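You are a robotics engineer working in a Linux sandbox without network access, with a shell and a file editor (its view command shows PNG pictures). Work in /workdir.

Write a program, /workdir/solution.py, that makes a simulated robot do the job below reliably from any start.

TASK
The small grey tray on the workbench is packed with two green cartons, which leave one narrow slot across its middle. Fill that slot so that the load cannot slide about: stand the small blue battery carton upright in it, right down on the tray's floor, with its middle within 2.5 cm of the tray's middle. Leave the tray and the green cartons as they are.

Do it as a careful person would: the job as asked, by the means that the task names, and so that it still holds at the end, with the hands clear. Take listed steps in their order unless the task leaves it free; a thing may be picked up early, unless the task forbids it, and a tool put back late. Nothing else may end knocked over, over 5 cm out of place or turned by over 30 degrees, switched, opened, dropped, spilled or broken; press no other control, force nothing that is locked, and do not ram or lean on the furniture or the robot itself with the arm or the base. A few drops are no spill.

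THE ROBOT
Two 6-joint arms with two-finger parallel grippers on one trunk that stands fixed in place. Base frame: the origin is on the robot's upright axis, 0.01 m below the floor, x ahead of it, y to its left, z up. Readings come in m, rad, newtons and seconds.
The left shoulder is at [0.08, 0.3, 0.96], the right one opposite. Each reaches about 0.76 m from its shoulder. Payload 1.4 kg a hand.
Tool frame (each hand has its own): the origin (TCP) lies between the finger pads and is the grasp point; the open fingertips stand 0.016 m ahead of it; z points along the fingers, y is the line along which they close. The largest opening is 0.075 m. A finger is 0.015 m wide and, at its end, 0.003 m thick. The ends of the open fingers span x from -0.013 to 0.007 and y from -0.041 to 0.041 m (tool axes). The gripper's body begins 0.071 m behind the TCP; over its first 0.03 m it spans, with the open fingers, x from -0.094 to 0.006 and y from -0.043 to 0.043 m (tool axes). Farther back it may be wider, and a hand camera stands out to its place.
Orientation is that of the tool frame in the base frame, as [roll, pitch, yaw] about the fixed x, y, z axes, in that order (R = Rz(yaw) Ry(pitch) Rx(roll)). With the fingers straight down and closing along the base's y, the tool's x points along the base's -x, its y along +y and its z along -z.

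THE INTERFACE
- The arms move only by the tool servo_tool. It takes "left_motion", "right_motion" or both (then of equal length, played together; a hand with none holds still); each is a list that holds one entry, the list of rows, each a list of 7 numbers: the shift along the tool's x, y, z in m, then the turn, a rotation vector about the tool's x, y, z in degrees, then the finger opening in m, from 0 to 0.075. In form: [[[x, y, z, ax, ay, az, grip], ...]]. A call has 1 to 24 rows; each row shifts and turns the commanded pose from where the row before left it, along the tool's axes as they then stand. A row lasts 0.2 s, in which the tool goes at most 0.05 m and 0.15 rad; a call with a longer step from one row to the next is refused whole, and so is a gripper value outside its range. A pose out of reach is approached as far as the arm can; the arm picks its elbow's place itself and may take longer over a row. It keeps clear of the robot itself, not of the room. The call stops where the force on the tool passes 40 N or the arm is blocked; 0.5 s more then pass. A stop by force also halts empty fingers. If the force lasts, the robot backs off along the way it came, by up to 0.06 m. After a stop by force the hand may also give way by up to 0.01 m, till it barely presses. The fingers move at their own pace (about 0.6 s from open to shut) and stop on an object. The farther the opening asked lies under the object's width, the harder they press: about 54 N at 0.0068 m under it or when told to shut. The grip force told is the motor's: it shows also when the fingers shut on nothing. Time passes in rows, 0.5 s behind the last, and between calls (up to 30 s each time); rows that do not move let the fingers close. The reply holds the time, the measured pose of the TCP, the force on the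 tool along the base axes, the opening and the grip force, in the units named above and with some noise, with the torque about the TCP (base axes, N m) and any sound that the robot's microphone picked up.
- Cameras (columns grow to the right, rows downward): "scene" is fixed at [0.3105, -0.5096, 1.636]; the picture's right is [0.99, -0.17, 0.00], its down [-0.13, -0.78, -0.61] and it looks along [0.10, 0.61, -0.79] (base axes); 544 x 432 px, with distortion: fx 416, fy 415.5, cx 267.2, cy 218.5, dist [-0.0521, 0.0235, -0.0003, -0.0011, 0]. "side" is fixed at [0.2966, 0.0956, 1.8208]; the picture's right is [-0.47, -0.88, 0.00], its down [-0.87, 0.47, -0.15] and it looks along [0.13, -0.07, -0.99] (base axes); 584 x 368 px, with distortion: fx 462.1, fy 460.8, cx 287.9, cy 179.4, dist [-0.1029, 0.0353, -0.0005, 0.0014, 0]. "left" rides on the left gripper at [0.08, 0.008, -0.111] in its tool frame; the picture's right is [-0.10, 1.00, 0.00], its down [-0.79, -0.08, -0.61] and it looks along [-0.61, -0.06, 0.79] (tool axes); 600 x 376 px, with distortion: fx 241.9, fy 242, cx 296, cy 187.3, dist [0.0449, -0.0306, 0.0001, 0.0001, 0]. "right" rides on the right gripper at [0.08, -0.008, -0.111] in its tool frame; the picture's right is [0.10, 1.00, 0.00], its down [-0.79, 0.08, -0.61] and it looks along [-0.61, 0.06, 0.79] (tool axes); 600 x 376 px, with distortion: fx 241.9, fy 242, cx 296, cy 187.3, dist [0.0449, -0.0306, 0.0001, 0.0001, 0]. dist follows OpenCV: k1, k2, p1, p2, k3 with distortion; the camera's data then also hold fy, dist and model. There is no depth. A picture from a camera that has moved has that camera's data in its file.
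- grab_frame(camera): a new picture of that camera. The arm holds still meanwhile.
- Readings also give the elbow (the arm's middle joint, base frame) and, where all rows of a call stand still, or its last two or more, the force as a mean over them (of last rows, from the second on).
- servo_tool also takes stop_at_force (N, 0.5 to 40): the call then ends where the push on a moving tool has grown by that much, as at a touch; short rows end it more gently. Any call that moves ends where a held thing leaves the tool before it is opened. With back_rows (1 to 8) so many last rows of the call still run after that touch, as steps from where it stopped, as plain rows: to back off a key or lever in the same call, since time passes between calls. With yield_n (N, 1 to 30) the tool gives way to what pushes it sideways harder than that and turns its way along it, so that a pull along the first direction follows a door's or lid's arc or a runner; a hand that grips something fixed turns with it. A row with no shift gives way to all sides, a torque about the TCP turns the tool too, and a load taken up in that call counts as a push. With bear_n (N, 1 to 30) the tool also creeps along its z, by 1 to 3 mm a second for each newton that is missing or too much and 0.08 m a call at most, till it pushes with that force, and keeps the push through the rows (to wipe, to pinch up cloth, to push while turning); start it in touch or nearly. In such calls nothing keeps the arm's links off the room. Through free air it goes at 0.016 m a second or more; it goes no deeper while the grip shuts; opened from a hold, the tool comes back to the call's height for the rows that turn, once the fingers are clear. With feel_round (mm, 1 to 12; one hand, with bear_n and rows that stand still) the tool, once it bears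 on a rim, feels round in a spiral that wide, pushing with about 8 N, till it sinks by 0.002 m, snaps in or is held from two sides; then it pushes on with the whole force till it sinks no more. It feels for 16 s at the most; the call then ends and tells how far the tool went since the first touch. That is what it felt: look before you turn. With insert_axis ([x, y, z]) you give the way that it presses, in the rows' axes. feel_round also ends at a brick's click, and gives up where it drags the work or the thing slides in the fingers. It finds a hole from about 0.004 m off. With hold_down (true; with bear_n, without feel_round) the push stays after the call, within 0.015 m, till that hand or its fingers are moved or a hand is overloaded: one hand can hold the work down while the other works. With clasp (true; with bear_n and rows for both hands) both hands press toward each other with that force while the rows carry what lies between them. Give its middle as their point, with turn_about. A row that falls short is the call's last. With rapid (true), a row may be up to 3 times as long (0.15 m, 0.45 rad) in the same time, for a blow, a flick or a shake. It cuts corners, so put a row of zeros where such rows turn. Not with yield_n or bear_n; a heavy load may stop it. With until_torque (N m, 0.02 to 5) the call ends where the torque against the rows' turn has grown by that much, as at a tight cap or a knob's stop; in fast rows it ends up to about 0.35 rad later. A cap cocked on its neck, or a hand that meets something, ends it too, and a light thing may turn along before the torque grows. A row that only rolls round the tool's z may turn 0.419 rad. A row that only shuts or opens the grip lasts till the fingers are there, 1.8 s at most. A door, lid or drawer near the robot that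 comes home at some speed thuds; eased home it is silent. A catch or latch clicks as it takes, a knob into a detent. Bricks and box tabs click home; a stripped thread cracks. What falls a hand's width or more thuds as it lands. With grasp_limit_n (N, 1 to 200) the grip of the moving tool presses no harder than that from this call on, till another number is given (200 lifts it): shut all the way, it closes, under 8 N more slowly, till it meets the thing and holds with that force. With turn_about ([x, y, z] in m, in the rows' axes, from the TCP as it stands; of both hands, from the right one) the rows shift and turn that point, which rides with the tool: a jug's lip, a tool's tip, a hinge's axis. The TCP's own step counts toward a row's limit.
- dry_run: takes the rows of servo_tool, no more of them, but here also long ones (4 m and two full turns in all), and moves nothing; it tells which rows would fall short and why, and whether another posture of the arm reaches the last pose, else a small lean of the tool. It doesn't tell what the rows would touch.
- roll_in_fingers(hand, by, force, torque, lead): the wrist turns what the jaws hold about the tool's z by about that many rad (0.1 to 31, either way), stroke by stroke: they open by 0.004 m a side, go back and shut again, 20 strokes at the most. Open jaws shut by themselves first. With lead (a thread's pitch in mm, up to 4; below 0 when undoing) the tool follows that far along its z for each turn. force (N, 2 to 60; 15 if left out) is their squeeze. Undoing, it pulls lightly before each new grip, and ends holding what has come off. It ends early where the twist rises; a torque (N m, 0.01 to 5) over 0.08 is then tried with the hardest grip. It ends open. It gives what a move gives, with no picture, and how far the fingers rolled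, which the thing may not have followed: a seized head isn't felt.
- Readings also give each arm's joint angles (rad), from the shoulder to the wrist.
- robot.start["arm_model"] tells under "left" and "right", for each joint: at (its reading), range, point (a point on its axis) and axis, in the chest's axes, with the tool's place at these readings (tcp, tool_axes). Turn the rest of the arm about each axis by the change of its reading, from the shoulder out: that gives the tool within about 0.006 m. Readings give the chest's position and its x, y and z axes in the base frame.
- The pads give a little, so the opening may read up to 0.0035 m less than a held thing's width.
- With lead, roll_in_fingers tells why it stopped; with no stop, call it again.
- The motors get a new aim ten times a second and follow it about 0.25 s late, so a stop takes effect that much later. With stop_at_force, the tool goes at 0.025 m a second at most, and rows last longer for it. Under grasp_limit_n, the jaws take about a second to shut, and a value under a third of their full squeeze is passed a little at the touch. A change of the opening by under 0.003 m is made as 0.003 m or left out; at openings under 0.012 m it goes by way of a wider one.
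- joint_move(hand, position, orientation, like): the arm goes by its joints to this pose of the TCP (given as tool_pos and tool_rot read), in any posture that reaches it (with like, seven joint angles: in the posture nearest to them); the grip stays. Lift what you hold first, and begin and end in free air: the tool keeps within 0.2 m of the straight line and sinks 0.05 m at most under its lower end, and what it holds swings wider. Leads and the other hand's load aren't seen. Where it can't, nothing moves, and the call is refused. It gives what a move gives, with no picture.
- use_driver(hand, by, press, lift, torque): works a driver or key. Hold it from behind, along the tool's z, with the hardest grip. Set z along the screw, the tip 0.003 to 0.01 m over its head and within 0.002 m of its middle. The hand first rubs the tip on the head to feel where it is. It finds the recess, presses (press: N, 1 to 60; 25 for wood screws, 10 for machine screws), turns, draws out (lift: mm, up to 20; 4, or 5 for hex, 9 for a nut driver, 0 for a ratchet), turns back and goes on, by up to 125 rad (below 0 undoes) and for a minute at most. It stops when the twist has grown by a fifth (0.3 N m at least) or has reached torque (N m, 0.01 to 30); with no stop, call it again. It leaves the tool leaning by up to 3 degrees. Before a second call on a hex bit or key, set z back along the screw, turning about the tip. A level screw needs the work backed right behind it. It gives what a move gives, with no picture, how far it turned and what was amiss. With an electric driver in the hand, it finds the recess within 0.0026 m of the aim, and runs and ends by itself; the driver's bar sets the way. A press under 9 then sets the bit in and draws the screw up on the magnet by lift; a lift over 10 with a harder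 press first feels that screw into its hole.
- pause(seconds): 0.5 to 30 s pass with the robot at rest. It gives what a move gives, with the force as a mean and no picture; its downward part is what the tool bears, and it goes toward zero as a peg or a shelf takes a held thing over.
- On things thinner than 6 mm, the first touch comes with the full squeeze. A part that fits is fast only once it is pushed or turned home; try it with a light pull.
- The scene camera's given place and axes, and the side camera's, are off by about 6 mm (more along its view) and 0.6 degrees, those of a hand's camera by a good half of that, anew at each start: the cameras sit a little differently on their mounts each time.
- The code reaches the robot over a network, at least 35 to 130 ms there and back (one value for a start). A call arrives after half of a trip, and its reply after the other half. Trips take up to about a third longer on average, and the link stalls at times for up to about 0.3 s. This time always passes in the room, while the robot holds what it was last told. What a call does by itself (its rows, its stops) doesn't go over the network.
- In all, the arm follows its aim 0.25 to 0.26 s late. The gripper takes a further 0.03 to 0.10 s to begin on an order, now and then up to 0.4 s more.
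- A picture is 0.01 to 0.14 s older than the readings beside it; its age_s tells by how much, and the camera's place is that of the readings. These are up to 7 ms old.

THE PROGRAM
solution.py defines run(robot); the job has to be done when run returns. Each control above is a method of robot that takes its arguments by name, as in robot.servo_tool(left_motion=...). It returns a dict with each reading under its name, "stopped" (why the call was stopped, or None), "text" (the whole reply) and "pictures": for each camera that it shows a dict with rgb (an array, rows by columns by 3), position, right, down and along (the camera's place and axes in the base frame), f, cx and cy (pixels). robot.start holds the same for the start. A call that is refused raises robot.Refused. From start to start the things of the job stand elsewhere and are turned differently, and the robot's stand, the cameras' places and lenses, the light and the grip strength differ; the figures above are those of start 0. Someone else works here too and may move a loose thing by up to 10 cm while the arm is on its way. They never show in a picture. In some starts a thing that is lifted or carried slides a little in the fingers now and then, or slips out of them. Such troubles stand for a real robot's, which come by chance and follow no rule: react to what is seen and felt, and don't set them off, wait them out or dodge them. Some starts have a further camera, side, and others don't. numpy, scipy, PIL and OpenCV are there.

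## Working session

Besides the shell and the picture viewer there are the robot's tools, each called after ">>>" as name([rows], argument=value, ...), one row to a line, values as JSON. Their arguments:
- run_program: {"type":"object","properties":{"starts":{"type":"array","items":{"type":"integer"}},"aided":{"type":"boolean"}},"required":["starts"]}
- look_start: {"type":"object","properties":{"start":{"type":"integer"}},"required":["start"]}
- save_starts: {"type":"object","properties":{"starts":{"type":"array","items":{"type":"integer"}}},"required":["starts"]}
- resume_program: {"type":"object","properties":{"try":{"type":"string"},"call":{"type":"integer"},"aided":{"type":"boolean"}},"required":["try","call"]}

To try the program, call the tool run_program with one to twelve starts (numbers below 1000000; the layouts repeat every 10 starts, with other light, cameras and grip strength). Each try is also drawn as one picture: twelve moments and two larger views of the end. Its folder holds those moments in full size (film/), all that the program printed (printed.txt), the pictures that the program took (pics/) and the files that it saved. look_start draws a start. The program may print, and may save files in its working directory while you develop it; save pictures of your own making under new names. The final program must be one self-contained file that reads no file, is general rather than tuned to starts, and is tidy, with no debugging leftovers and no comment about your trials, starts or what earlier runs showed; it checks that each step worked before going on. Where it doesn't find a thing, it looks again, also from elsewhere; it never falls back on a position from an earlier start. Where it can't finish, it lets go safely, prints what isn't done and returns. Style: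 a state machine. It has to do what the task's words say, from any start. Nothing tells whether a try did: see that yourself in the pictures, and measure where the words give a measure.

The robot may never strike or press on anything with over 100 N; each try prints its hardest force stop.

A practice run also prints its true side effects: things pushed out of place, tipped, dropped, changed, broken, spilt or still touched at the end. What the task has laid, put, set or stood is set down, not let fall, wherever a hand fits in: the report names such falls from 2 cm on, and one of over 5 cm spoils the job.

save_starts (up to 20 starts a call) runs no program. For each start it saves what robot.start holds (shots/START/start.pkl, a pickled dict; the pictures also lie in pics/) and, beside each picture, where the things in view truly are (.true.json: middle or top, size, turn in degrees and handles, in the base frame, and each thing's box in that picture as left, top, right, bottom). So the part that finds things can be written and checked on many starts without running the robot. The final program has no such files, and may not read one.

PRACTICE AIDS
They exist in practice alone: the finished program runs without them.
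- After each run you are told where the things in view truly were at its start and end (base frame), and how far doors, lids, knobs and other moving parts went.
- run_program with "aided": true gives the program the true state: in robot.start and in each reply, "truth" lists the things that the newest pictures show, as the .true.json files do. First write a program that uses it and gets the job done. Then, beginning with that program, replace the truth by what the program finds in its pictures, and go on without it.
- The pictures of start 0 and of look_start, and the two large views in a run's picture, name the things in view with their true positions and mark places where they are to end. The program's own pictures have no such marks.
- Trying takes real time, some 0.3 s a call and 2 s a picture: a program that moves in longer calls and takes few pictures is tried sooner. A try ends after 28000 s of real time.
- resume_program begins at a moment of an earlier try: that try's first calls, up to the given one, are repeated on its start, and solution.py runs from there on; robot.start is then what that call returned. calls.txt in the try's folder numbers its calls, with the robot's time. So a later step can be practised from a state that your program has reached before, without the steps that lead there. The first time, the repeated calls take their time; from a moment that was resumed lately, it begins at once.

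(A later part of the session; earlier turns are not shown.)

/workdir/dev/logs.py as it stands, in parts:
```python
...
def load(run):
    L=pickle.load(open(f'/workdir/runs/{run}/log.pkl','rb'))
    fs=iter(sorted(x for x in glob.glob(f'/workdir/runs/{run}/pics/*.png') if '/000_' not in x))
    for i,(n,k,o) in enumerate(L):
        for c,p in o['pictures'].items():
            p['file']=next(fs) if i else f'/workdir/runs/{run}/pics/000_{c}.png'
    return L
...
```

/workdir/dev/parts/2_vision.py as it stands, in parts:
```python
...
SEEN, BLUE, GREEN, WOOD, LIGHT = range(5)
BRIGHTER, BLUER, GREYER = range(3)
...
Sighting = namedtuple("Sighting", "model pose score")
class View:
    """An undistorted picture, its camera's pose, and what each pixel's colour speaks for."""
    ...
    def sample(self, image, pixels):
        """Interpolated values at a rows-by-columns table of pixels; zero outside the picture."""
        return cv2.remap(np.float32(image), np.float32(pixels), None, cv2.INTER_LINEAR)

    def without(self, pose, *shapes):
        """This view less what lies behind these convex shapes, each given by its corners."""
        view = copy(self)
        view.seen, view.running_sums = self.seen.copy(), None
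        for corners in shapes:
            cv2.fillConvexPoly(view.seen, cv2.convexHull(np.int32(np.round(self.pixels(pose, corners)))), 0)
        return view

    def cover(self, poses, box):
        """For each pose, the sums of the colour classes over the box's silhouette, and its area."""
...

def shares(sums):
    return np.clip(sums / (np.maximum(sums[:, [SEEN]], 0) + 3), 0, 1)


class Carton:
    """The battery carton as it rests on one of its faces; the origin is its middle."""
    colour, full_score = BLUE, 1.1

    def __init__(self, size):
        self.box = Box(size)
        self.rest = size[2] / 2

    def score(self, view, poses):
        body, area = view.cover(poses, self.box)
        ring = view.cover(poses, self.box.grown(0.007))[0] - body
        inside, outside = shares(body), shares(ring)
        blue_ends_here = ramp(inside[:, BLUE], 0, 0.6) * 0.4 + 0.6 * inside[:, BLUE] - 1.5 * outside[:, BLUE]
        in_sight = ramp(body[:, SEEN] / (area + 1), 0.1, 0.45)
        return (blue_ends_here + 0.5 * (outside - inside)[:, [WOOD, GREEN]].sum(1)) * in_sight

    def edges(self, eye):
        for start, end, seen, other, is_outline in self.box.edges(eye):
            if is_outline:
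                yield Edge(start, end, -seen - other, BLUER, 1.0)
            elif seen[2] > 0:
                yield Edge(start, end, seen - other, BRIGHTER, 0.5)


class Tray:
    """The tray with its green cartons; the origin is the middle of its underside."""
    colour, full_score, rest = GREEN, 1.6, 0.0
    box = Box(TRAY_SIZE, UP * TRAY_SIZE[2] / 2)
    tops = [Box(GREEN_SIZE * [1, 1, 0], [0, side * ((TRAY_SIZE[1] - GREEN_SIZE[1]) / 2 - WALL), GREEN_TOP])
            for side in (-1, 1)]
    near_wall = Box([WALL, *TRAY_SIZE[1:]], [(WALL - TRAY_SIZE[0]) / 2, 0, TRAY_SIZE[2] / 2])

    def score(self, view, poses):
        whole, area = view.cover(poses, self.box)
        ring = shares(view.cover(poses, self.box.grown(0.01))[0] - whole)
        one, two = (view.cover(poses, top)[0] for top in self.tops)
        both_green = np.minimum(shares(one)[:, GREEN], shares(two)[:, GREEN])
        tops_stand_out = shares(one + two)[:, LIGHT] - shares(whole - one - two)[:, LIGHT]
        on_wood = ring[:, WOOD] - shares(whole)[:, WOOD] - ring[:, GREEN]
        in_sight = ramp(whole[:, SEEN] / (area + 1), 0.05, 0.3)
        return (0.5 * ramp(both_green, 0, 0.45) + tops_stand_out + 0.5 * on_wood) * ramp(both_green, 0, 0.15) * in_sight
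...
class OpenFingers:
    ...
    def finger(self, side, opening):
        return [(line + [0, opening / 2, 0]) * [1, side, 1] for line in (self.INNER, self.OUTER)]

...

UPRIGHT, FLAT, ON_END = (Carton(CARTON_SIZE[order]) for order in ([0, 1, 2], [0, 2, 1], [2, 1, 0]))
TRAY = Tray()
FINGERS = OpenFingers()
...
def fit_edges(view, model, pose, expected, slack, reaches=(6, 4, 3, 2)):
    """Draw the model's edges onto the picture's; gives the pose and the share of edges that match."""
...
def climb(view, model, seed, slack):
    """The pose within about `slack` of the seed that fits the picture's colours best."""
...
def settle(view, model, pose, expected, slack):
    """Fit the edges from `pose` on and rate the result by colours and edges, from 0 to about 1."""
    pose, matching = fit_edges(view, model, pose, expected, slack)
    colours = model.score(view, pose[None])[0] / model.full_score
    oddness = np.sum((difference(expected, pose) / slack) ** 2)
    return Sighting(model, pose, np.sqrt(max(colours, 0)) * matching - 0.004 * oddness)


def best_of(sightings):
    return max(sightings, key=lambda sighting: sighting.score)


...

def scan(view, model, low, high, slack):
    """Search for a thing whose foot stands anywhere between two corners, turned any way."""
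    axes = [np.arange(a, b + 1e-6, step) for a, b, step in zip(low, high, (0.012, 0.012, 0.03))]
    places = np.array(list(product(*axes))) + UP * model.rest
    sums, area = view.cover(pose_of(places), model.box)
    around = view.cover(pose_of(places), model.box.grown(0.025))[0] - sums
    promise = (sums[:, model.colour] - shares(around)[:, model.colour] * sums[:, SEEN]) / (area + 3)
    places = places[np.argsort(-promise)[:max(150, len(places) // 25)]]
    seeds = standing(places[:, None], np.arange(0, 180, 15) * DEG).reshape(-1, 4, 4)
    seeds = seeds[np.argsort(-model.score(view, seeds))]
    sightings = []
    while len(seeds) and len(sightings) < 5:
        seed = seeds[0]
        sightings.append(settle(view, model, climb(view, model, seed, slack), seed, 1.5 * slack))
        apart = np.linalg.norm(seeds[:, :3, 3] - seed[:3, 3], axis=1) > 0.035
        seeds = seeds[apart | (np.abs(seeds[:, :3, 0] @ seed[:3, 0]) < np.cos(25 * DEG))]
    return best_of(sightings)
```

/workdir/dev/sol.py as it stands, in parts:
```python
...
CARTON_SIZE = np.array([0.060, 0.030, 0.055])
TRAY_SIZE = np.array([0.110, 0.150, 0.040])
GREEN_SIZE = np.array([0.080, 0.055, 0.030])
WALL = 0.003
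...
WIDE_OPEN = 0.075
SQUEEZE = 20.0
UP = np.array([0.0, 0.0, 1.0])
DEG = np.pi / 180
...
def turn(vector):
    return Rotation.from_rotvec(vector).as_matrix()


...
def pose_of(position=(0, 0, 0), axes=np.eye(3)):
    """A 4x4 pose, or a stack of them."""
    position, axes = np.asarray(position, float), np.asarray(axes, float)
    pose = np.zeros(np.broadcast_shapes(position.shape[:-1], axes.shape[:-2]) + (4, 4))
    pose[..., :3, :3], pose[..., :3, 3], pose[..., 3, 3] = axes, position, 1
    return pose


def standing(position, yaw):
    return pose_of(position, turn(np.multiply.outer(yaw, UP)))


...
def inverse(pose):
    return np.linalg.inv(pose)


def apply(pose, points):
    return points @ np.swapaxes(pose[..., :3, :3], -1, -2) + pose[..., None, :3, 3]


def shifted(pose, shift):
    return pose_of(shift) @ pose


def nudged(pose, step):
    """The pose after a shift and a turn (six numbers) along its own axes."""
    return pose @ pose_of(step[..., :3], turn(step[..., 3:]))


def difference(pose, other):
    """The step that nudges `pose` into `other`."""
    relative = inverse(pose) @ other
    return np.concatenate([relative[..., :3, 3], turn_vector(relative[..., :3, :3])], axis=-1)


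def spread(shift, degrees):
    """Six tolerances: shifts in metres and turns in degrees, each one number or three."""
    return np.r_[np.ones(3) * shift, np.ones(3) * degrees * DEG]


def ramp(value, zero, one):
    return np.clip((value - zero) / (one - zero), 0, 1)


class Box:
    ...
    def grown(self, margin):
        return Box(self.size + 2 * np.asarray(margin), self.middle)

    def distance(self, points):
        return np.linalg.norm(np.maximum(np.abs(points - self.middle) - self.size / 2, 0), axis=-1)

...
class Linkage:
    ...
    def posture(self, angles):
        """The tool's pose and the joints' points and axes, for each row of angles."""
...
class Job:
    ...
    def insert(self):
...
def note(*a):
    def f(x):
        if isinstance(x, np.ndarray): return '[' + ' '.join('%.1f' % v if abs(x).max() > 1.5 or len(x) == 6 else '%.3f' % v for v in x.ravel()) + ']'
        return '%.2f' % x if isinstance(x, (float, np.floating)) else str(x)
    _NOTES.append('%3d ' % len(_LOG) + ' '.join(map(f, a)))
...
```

View /tmp/a.png

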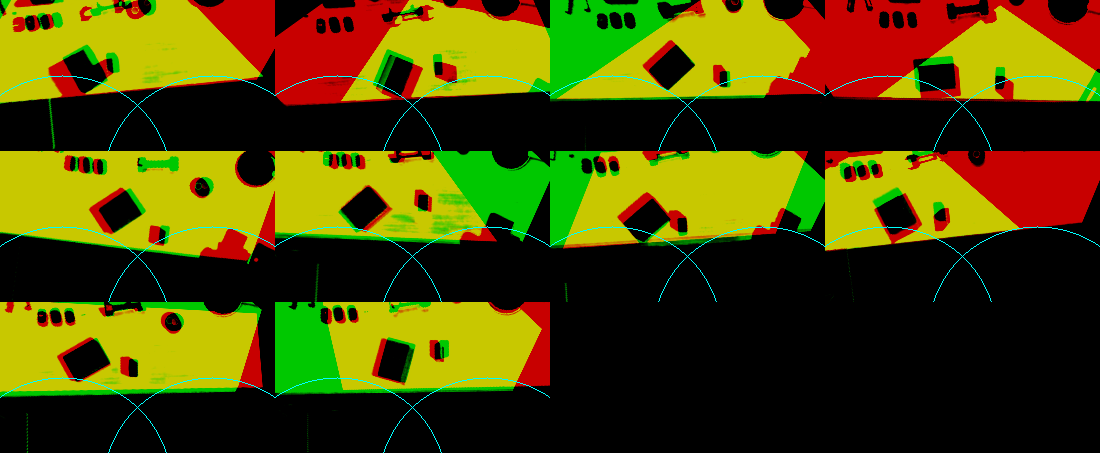

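```bash
cd /workdir/dev; python3 - <<'E'
s=open('parts/2_vision.py').read()
a=s.index('class Carton:');b=s.index('    def score(self, view, poses):\n        body')
s=s[:a]+'''class Carton:
    """The battery carton with one of its faces up; the origin is its middle.

    `body` is the carton's own frame: x along its length, y from its front to its back and z to its top.
    """
    colour, full_score = BLUE, 1.1
    # The white print in the carton's own frame, and how white it is: on front and top a band
    # and a name, on both ends a barcode.
    PRINT = [(Box([0.060, 0.002, 0.015], [0, -0.015, -0.003]), 0.9),
             (Box([0.050, 0.002, 0.009], [0, -0.015, 0.014]), 0.5),
             (Box([0.060, 0.009, 0.002], [0, -0.0015, 0.0275]), 0.9),
             (Box([0.028, 0.005, 0.002], [0, 0.008, 0.0275]), 0.5),
             (Box([0.062, 0.018, 0.017], [0, 0, -0.013]), 0.7)]

    def __init__(self, axes):
        self.body = pose_of(axes=axes)
        self.box = Box(np.abs(axes) @ CARTON_SIZE)
        self.rest = self.box.size[2] / 2
        self.upright = axes[2, 2] > 0

    def print_match(self, view, pose):
        """How well the picture shows the white print where this model has it, from 0 to 1."""
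        half, eye = self.box.size / 2, view.eye(pose)
        grid = np.array(list(product(np.linspace(-0.8, 0.8, 14), repeat=2)))
        misfit, total = 0.0, 1e-9
        for axis in np.flatnonzero(np.abs(eye) > half):
            points = np.insert(grid, axis, np.sign(eye[axis]), axis=1) * half
            pixels = view.pixels(pose, points)[None]
            in_sight = view.sample(view.seen, pixels)[0] > 0.99
            if in_sight.mean() > 0.3:
                light = np.log(view.sample(view.channels, pixels)[0, in_sight, BRIGHTER] + 0.03)
                white = ramp(light - np.percentile(light, 20), 0.1, 0.7)
                own = apply(inverse(self.body), points[in_sight])
                printed = sum(level * (patch.distance(own) == 0) for patch, level in self.PRINT)
                area = cv2.contourArea(cv2.convexHull(np.float32(pixels)))
                misfit += area * np.sum((white - printed) ** 2)
                total += area * np.sum(white ** 2 + printed ** 2 + 0.03)
        return 1 - misfit / total

'''+s[b:]
s=s.replace('''UPRIGHT, FLAT, ON_END = (Carton(CARTON_SIZE[order]) for order in ([0, 1, 2], [0, 2, 1], [2, 1, 0]))
''','''CARTONS = [Carton(np.round(axes)) for axes in Rotation.create_group("O").as_matrix()]
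UPRIGHT, FLAT, ON_END = (Carton(np.round(turn(90 * DEG * np.array(axis)))) for axis in ([0, 0, 0], [1, 0, 0], [0, 1, 0]))
''')
a=s.index('def scan(')
s=s[:a]+'''def by_print(view, sighting):
    """Tell from its print which way round a sighted carton is, and rate the sighting by that too."""
    alike = [model for model in CARTONS if np.allclose(model.box.size, sighting.model.box.size)]
    best = best_of(Sighting(model, sighting.pose, model.print_match(view, sighting.pose)) for model in alike)
    return best._replace(score=sighting.score * (0.4 + 0.6 * ramp(best.score, 0.3, 0.75)))


def scan(view, model, low, high, slack, leans=np.zeros((1, 3))):
    """The likeliest sightings of a thing whose foot is between two corners, turned any way."""
    axes = [np.arange(a, b + 1e-6, step) for a, b, step in zip(low, high, (0.012, 0.012, 0.02))]
    places = np.array(list(product(*axes))) + UP * model.rest
    sums, area = view.cover(pose_of(places), model.box)
    around = view.cover(pose_of(places), model.box.grown(0.025))[0] - sums
    promise = (sums[:, model.colour] - shares(around)[:, model.colour] * sums[:, SEEN]) / (area + 3)
    places = places[np.argsort(-promise)[:max(150, len(places) // 25) // min(len(leans), 4)]]
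    level = standing(places[:, None, None], np.arange(0, 180, 15)[:, None].ravel() * DEG)
    seeds = (level @ pose_of(axes=turn(leans))[:, None]).reshape(-1, 4, 4)
    seeds = seeds[np.argsort(-model.score(view, seeds))]
    sightings = []
    while len(seeds) and len(sightings) < 5:
        seed = seeds[0]
        sightings.append(settle(view, model, climb(view, model, seed, slack), seed, 1.5 * slack))
        far = np.linalg.norm(seeds[:, :3, 3] - seed[:3, 3], axis=1) > 0.035
        turned = np.abs((seeds[:, :3, :3] * seed[:3, :3]).sum(1)).min(1) < np.cos(25 * DEG)
        seeds = seeds[far | turned]
    return sightings


def carton_on_bench(view, low, high, slack):
    """The carton as it rests on any of its faces."""
    return best_of(by_print(view, seen) for shape in (UPRIGHT, FLAT, ON_END) for seen in scan(view, shape, low, high, slack))


def carton_askew(view, foot):
    """The carton as it may lie on the tray or lean against it, near a place at the bench's height."""
    ways = np.arange(0, 360, 45) * DEG
    leans = np.r_[np.zeros((1, 3)), 30 * DEG * np.c_[np.cos(ways), np.sin(ways), 0 * ways]]
    low, high = foot - [0.07, 0.07, 0], foot + [0.07, 0.07, TRAY_SIZE[2]]
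    return best_of(by_print(view, seen) for shape in (UPRIGHT, FLAT, ON_END)
                   for seen in scan(view, shape, low, high, spread(0.009, 12), leans))

'''
s=s.replace("np.arange(0, 180, 15)[:, None].ravel() * DEG","np.arange(0, 180, 15) * DEG")
s=s.replace('''    near_wall = Box([WALL, *TRAY_SIZE[1:]], [(WALL - TRAY_SIZE[0]) / 2, 0, TRAY_SIZE[2] / 2])
''','''    walls = [Box(np.where(outward, WALL, TRAY_SIZE), (outward * (TRAY_SIZE - WALL) + UP * TRAY_SIZE) / 2)
             for outward in np.array([[-1, 0, 0], [1, 0, 0], [0, -1, 0], [0, 1, 0]])]
    parts = walls + [Box(GREEN_SIZE, top.middle - UP * GREEN_SIZE / 2) for top in tops]
''')
s=s.replace('''def shares(sums):''','''    def past_tray(self, tray, place):
        """This view less those parts of the tray that stand between the camera and a place."""
        eye, place = self.eye(tray), apply(inverse(tray), place[None])[0]
        towards = np.sign(eye - place)
        between = [part.grown(0.001).corners for part in TRAY.parts
                   if np.all(((part.middle - place) * towards + part.size / 2)[:2] > 0) and place[2] < TRAY_SIZE[2] + 0.03]
        return self.without(tray, *between)


def shares(sums):''').replace("axis=1)\n\n\n    def past_tray","axis=1)\n\n    def past_tray")
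open('parts/2_vision.py','w').write(s)
E
cat > parts/3_arm.py <<'E'

# ---------------------------------------------------------------- arms

class Dropped(Exception):
    """The carton is not between the fingers."""


class Stuck(Exception):
    """A step did not work out; the text says which."""


def leaning(tilt):
    """The tool's pose when it closes along y and its fingers point `tilt` ahead of straight down."""
    return pose_of(axes=turn(np.multiply.outer(tilt, [0, -1, 0])) @ np.diag([-1.0, 1.0, -1.0]))


class Linkage:
    """An arm's chain of joints: a turntable, three hinges in one plane, and a wrist that swings and rolls."""

    def __init__(self, model, chest):
        self.turning = np.linalg.norm(model["axis"], axis=1) > 0.5
        self.angles, self.ranges, points, axes = (np.array(model[key])[self.turning] for key in ("at", "range", "point", "axis"))
        self.points, self.axes = apply(chest, points), axes @ chest[:3, :3].T
        self.base, self.shoulder, elbow, wrist, swing, roll = self.points
        hub = roll + self.axes[5] * (self.axes[5] @ (swing - roll))
        tool = chest @ pose_of(model["tcp"], np.transpose(model["tool_axes"]))
        self.hub = apply(inverse(tool), hub[None])
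        self.upper, self.fore, self.drop = np.linalg.norm([elbow - self.shoulder, wrist - elbow, hub - wrist], axis=1)
        self.wrist_zero = self.angles[3:] - self.solve(tool)[1]

    def solve(self, tools):
        """For tool poses, how far the arm is from straight, and its three wrist angles."""
        hub = apply(tools, self.hub)[..., 0, :]
        out = (hub - self.base) * [1, 1, 0]
        radius = np.linalg.norm(out, axis=-1)
        ahead, aside = (np.einsum("...i,...ij->j...", way / radius[..., None], tools[..., :3, :3]) for way in (out, np.cross(UP, out)))
        upward = np.moveaxis(tools[..., 2, :3], -1, 0)
        pitch = np.arctan2(ahead[2], -upward[2])
        swing_axis = ahead * np.cos(pitch) + upward * np.sin(pitch)
        reach = radius - np.linalg.norm((self.shoulder - self.base)[:2]) - self.drop * np.sin(pitch)
        rise = hub[..., 2] - self.shoulder[2] + self.drop * np.cos(pitch)
        span = np.hypot(reach, rise)
        bend = np.arccos(np.clip((span ** 2 + self.fore ** 2 - self.upper ** 2) / (2 * span * self.fore), -1, 1))
        wrist = [bend - np.arctan2(rise, reach) - pitch, np.arcsin(np.clip(aside[2], -1, 1)), np.arctan2(swing_axis[1], -swing_axis[0])]
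        return self.upper + self.fore - span, np.stack(wrist, axis=-1)

    def ease(self, tools):
        """For each tool pose 1 where it is well within reach, falling to 0 at a limit of the arm."""
        slack, wrist = self.solve(tools)
        low, high = self.ranges[3:].T - self.wrist_zero
        return np.clip(np.minimum(np.minimum(wrist - low, high - wrist).min(-1) / 0.35, slack / 0.032), 0, 1)

    def effects(self, angles, frame):
        """How a frame on the tool shifts and turns, along its own axes, as each joint turns."""
        link, rows = np.eye(4), []
        for point, axis, change in zip(self.points, self.axes, angles - self.angles):
            local = inverse(frame) @ link
            rows.append(np.r_[np.cross(apply(local, point[None])[0], local[:3, :3] @ axis), local[:3, :3] @ axis])
            link = link @ pose_of(point, turn(change * axis)) @ pose_of(-point)
        return np.array(rows)

    def path(self, start, goal, stride):
        """Poses along a straight line, the fingers leaning outward on the way as far as the reach needs."""
        ends = Rotation.from_matrix([(pose @ leaning(0))[:3, :3] for pose in (start, goal)]).as_euler("ZXY")
        shift, change = goal[:3, 3] - start[:3, 3], ends[1] - ends[0]
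        count = int(max(np.linalg.norm(shift), 0.2 * np.linalg.norm(change)) / stride) + 1
        share = np.arange(1, count + 1)[:, None] / count
        places = start[:3, 3] + share * shift
        axes = Rotation.from_euler("ZXY", ends[0] + share * change).as_matrix() @ leaning(0)[:3, :3]
        outward = np.cross(places - self.base, UP)
        outward *= np.sin(np.pi * share) / np.linalg.norm(outward, axis=1, keepdims=True)
        leans = np.linspace(0, 0.3, 7) * np.linalg.norm(change)
        paths = np.array([pose_of(places, turn(lean * outward) @ axes) for lean in leans])
        return paths[np.argmax(np.minimum(self.ease(paths), 0.4).mean(1) - 0.01 * leans)]


class Arm:
    """One arm with its gripper and hand camera.

    Friction keeps the tool off its aim, so each move shifts the aim by what the readings
    still lack, and is repeated until they agree with the goal.
    """
    PALM = Box([0.1, 0.13, 0.02], [-0.044, 0, -0.07])

    def __init__(self, robot, hand):
        self.robot, self.hand = robot, hand
        chest = pose_of(robot.start["chest position"], np.transpose(robot.start["chest axes"]))
        self.linkage = Linkage(robot.start["arm_model"][hand], chest)
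        self.read(robot.start)
        self.aim = self.home = self.tool
        self.opening = WIDE_OPEN
        self.holding = False
        self.mount = None

    def read(self, reply):
        axes = Rotation.from_euler("xyz", reply[f"{self.hand}_tool_rot"]).as_matrix()
        self.tool = pose_of(reply[f"{self.hand}_tool_pos"], axes)
        self.angles = np.array(reply[f"{self.hand}_joint angles"])[self.linkage.turning]
        self.width = reply[f"{self.hand}_width"]

    def servo(self, aims):
        """Lead the aim through these poses, one a row."""
        steps = difference(np.array([self.aim, *aims[:-1]]), aims) / spread(1, 1)
        rows = [[*step, self.opening] for step in steps.tolist()]
        reply = self.robot.servo_tool(**{f"{self.hand}_motion": [rows]}, grasp_limit_n=SQUEEZE)
        self.read(reply)
        fell_short = np.any(np.abs(difference(self.tool, aims[-1])) > spread(0.04, 10))
        self.aim = self.tool if reply["stopped"] or fell_short else aims[-1]
        if self.holding and self.width < CARTON_SIZE.min() / 2:
            self.holding = False
            raise Dropped
        if reply["stopped"]:
            raise Stuck(reply["stopped"])

    def step(self, goal, speed):
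        """One move that carries the aim as far as the tool is from the goal."""
        path = self.linkage.path(self.tool, goal, 0.2 * speed)
        aims = pose_of(path[:, :3, 3] + self.aim[:3, 3] - self.tool[:3, 3], path[:, :3, :3] @ self.tool[:3, :3].T @ self.aim[:3, :3])
        for first in range(0, len(aims), 24):
            self.servo(aims[first:first + 24])

    def move(self, goal, tolerance=spread(0.012, 4), part=np.eye(4), speed=0.1):
        """Bring `part`, a frame that rides with the tool, to the goal; tells whether it got there."""
        for _ in range(4):
            miss = difference(goal, self.tool @ part)
            if np.all(np.abs(miss) <= tolerance):
                break
            self.step(nudged(goal, miss * (np.abs(miss) < tolerance / 2)) @ inverse(part), speed)
        return np.all(np.abs(difference(goal, self.tool @ part)) <= tolerance + spread(0.008, 3))

    def trim(self, goal, tolerance, part):
        """One fine step of `part` toward the goal, made by the joints that need to turn least for it."""
        frame = self.tool @ part
        effects = self.linkage.effects(self.angles, frame)
        weighed = effects / tolerance
        turns = np.linalg.solve(weighed @ weighed.T + np.eye(6) / 0.03 ** 2, weighed @ (difference(frame, goal) / tolerance))
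        self.step(nudged(frame, turns @ effects) @ inverse(part), 0.02)

    def rise(self, height):
        self.move(shifted(self.tool, UP * max(height, 0)), spread(0.008, 4), speed=0.06)

    def lower(self, down, distance):
        """Sink, by about `distance`, until something bears the load, then ease off; tells whether it is borne."""
        start, shortfalls = self.tool[:3, 3], [0.0]
        for _ in range(12):
            before = self.tool[:3, 3]
            left = distance - (before - start) @ down
            stride = np.clip(0.6 * left, 0.007, 0.014)
            self.step(shifted(self.tool, down * stride), 0.025)
            shortfalls.append(stride - (self.tool[:3, 3] - before) @ down)
            note('lower', left * 1000, shortfalls[-1] * 1000)
            if sum(shortfalls[-2:]) > (0.009 if left < 0.012 else 0.014):
                self.step(shifted(self.tool, -down * sum(shortfalls[-2:])), 0.04)
                return True
            if left < -0.04:
                break
        return False

    def grip(self, opening):
        self.opening, self.holding = opening, False
        self.robot_grip()

    def robot_grip(self):
        self.read(self.robot.servo_tool(**{f"{self.hand}_motion": [[[0] * 6 + [self.opening]]]}, grasp_limit_n=SQUEEZE))

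    def picture(self):
        return self.robot.grab_frame(camera=self.hand)["pictures"][self.hand]

    def find_mount(self):
        """Learn where the camera really sits on the hand from how it sees the open fingers."""
        view = View(self.picture())
        tool, matching = fit_edges(view, FINGERS, self.tool, self.tool, spread(0.004, 0.3), (20, 12, 6, 3, 2))
        self.mount = inverse(tool if matching > 0.5 else self.tool) @ view.pose

    def look(self):
        """The hand camera's view, with the hand itself left out."""
        fingers = [np.vstack(FINGERS.finger(side, self.width)) for side in (-1, 1)]
        return View(self.picture(), self.tool @ self.mount).without(self.tool, self.PALM.corners, *fingers)

E
python3 - <<'E'
s=open('parts/3_arm.py').read()
s=s.replace("        self.robot_grip()\n\n    def robot_grip(self):\n","").replace("[[[0] * 6 + [self.opening]]]","[[[0, 0, 0, 0, 0, 0, opening]]]")
open('parts/3_arm.py','w').write(s)
E
cat parts/[123]*.py > /tmp/p3.py; cat > /tmp/t.py <<'E'
import sys;sys.path[:0]=['/tmp','/workdir/dev']
import p3,v1,pickle,time
from p3 import *
class R: pass
r=R();r.start=pickle.load(open('/workdir/shots/3/start.pkl','rb'));g=np.random.default_rng(0);N=3000
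T=standing(g.uniform([.35,-.3,.88],[.65,.3,1.05],(N,3)),g.uniform(-2.3,2.3,N))@leaning(g.uniform(-.8,1.1,N))
for h in('left','right'):
    a=Arm(r,h);t=time.time();e=a.linkage.ease(T);t=time.time()-t;e2=v1.Arm(r,h).linkage.ease(T)
    print(t,(e>0).mean(),np.sort(np.abs(e-e2))[-8:],a.linkage.wrist_zero)
    b=v1.Arm(r,h);q=a.angles+.2;tool,(P,),(A,)=b.linkage.posture(q[None]);fr=tool[0]
    print(np.abs(np.c_[np.cross(A, fr[:3, 3] - P) @ fr[:3, :3], A @ fr[:3, :3]]-a.linkage.effects(q,fr)).max())
E
python3 /tmp/t.py
```

```text
0.0007693767547607422 0.243 [1. 1. 1. 1. 1. 1. 1. 1.] [ 0.76926454  1.57075261 -0.00984925]
9.671630053931235e-05
0.0007538795471191406 0.25233333333333335 [1. 1. 1. 1. 1. 1. 1. 1.] [ 7.67706495e-01  1.58482162e+00 -6.93470733e-05]
0.00010961156443012321
```

```bash
cd /workdir/dev && ls -la . parts && cat build.sh && cat debug.py && cat summ.sh && cat parts/1_head.py
```

```text
.:
total 184
drwxr-xr-x 3 agent agent  4096 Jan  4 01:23 .
drwxr-xr-x 7 agent agent  4096 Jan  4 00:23 ..
-rw-r--r-- 1 agent agent    76 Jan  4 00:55 build.sh
-rw-r--r-- 1 agent agent  1201 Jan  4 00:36 colstat.py
-rw-r--r-- 1 agent agent  2032 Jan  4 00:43 colstat2.py
-rw-r--r-- 1 agent agent  1213 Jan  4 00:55 debug.py
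-rw-r--r-- 1 agent agent   972 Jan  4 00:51 draw.py
-rw-r--r-- 1 agent agent  1377 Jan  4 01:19 exp1.py
-rw-r--r-- 1 agent agent  4330 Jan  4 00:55 exp_aided.py
-rw-r--r-- 1 agent agent  1114 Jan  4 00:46 fing.py
-rw-r--r-- 1 agent agent  1247 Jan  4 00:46 fing2.py
-rw-r--r-- 1 agent agent  2832 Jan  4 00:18 kin.py
-rw-r--r-- 1 agent agent  1224 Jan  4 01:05 logs.py
-rw-r--r-- 1 agent agent   735 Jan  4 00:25 mont.py
drwxr-xr-x 2 agent agent  4096 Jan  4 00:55 parts
-rw-r--r-- 1 agent agent   975 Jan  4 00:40 play.py
-rw-r--r-- 1 agent agent   914 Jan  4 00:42 play2.py
-rw-r--r-- 1 agent agent  1127 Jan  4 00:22 reach2.py
-rw-r--r-- 1 agent agent 38871 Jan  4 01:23 sol.py
-rw-r--r-- 1 agent agent   234 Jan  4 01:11 summ.sh
-rw-r--r-- 1 agent agent  1772 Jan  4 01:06 t_chan.py
-rw-r--r-- 1 agent agent  1418 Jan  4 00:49 t_fixed.py
-rw-r--r-- 1 agent agent  1952 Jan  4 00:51 t_hand.py
-rw-r--r-- 1 agent agent  1117 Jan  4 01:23 t_map.py
-rw-r--r-- 1 agent agent   614 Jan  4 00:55 t_plan.py
-rw-r--r-- 1 agent agent  1612 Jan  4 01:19 t_tex.py
-rw-r--r-- 1 agent agent 38871 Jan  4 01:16 v1.py

parts:
total 60
drwxr-xr-x 2 agent agent  4096 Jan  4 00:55 .
drwxr-xr-x 3 agent agent  4096 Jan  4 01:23 ..
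-rw-r--r-- 1 agent agent  3624 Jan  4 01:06 1_head.py
-rw-r--r-- 1 agent agent 18305 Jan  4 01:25 2_vision.py
-rw-r--r-- 1 agent agent  9353 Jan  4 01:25 3_arm.py
-rw-r--r-- 1 agent agent 12628 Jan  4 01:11 4_job.py
cd /workdir/dev; cat parts/*.py debug.py > sol.py; cp sol.py ../solution.py


# ---- development wrapper
import pickle as _pk, traceback as _tb, time as _time
_LOG = []; _NOTES = []
def note(*a):
    def f(x):
        if isinstance(x, np.ndarray): return '[' + ' '.join('%.1f' % v if abs(x).max() > 1.5 or len(x) == 6 else '%.3f' % v for v in x.ravel()) + ']'
        return '%.2f' % x if isinstance(x, (float, np.floating)) else str(x)
    _NOTES.append('%3d ' % len(_LOG) + ' '.join(map(f, a)))
class _Robot:
    def __init__(s, r): s.r = r; s.start = r.start; s.Refused = r.Refused
    def __getattr__(s, n):
        def call(**k):
            o = getattr(s.r, n)(**k); _LOG.append((n, k, o))
            if o.get('stopped'): note('STOPPED', o['stopped'])
            return o
        return call
_run = run
def run(robot):
    try: _run(_Robot(robot))
    except Exception: print(_tb.format_exc()); note(_tb.format_exc())
    note('cpu', _time.process_time())
    open('notes.txt', 'w').write('\n'.join(_NOTES) + '\n')
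    def slim(o):
        o = dict(o); o['pictures'] = {c: {k: v for k, v in p.items() if k != 'rgb'} for c, p in o.get('pictures', {}).items()}; return o
    _pk.dump([('start', {}, slim(robot.start))] + [(n, k, slim(o)) for n, k, o in _LOG], open('log.pkl', 'wb'))
cd /workdir/runs
for d in $1_start*; do echo "## $d: $(grep '==' $d/notes.txt | awk '{print $3}' | tr '\n' ' ') aligns $(grep -c ALIGN $d/notes.txt)"; grep -E "SLID|verify |DROP|STOP|Error|scan|STUCK" $d/notes.txt | cut -c1-100; done
"""Stand the blue battery carton in the slot between the two green cartons of the grey tray.

The fixed cameras find tray and carton roughly.  All close work is steered by the hand
camera, which measures carton and slot against the fingers, so that it does not matter that
the arm's readings are some millimetres and degrees off.  `Job` is the state machine.
"""
from collections import Counter, namedtuple
from copy import copy
from itertools import combinations, product

import cv2
import numpy as np
from scipy.spatial.transform import Rotation

# Sizes in metres.  The tray's x runs along its slot, the carton's x along its length.
CARTON_SIZE = np.array([0.060, 0.030, 0.055])
TRAY_SIZE = np.array([0.110, 0.150, 0.040])
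GREEN_SIZE = np.array([0.080, 0.055, 0.030])
WALL = 0.003
GREEN_TOP = WALL + GREEN_SIZE[2]

WIDE_OPEN = 0.075
SQUEEZE = 20.0
UP = np.array([0.0, 0.0, 1.0])
DEG = np.pi / 180


# ---------------------------------------------------------------- geometry

def turn(vector):
    return Rotation.from_rotvec(vector).as_matrix()


def turn_vector(matrix):
    return Rotation.from_matrix(matrix).as_rotvec()


def pose_of(position=(0, 0, 0), axes=np.eye(3)):
    """A 4x4 pose, or a stack of them."""
    position, axes = np.asarray(position, float), np.asarray(axes, float)
    pose = np.zeros(np.broadcast_shapes(position.shape[:-1], axes.shape[:-2]) + (4, 4))
    pose[..., :3, :3], pose[..., :3, 3], pose[..., 3, 3] = axes, position, 1
    return pose


def standing(position, yaw):
    return pose_of(position, turn(np.multiply.outer(yaw, UP)))


def yaw_of(pose):
    return np.arctan2(pose[1, 0], pose[0, 0])


def inverse(pose):
    return np.linalg.inv(pose)


def apply(pose, points):
    return points @ np.swapaxes(pose[..., :3, :3], -1, -2) + pose[..., None, :3, 3]


def shifted(pose, shift):
    return pose_of(shift) @ pose


def nudged(pose, step):
    """The pose after a shift and a turn (six numbers) along its own axes."""
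    return pose @ pose_of(step[..., :3], turn(step[..., 3:]))


def difference(pose, other):
    """The step that nudges `pose` into `other`."""
    relative = inverse(pose) @ other
    return np.concatenate([relative[..., :3, 3], turn_vector(relative[..., :3, :3])], axis=-1)


def spread(shift, degrees):
    """Six tolerances: shifts in metres and turns in degrees, each one number or three."""
    return np.r_[np.ones(3) * shift, np.ones(3) * degrees * DEG]


def ramp(value, zero, one):
    return np.clip((value - zero) / (one - zero), 0, 1)


class Box:
    SIGNS = np.array(list(product((-1, 1), repeat=3)))
    EDGES = np.array([pair for pair in combinations(range(8), 2) if pair[0] ^ pair[1] in (1, 2, 4)])

    def __init__(self, size, middle=(0, 0, 0)):
        self.size, self.middle = np.array(size, float), np.array(middle, float)
        self.corners = self.middle + self.SIGNS * self.size / 2

    def grown(self, margin):
        return Box(self.size + 2 * np.asarray(margin), self.middle)

    def distance(self, points):
        return np.linalg.norm(np.maximum(np.abs(points - self.middle) - self.size / 2, 0), axis=-1)

    def edges(self, eye):
        """Each edge in sight from `eye`: its ends, and the normals of a seen and of its other face."""
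        for i, j in self.EDGES:
            shared = (self.SIGNS[i] + self.SIGNS[j]) / 2
            normals = np.diag(shared)[shared != 0]
            facing = normals @ (eye - self.corners[i]) > 0
            if facing.any():
                seen, other = normals[::-1] if facing[1] else normals
                yield self.corners[i], self.corners[j], seen, other, not facing.all()
```

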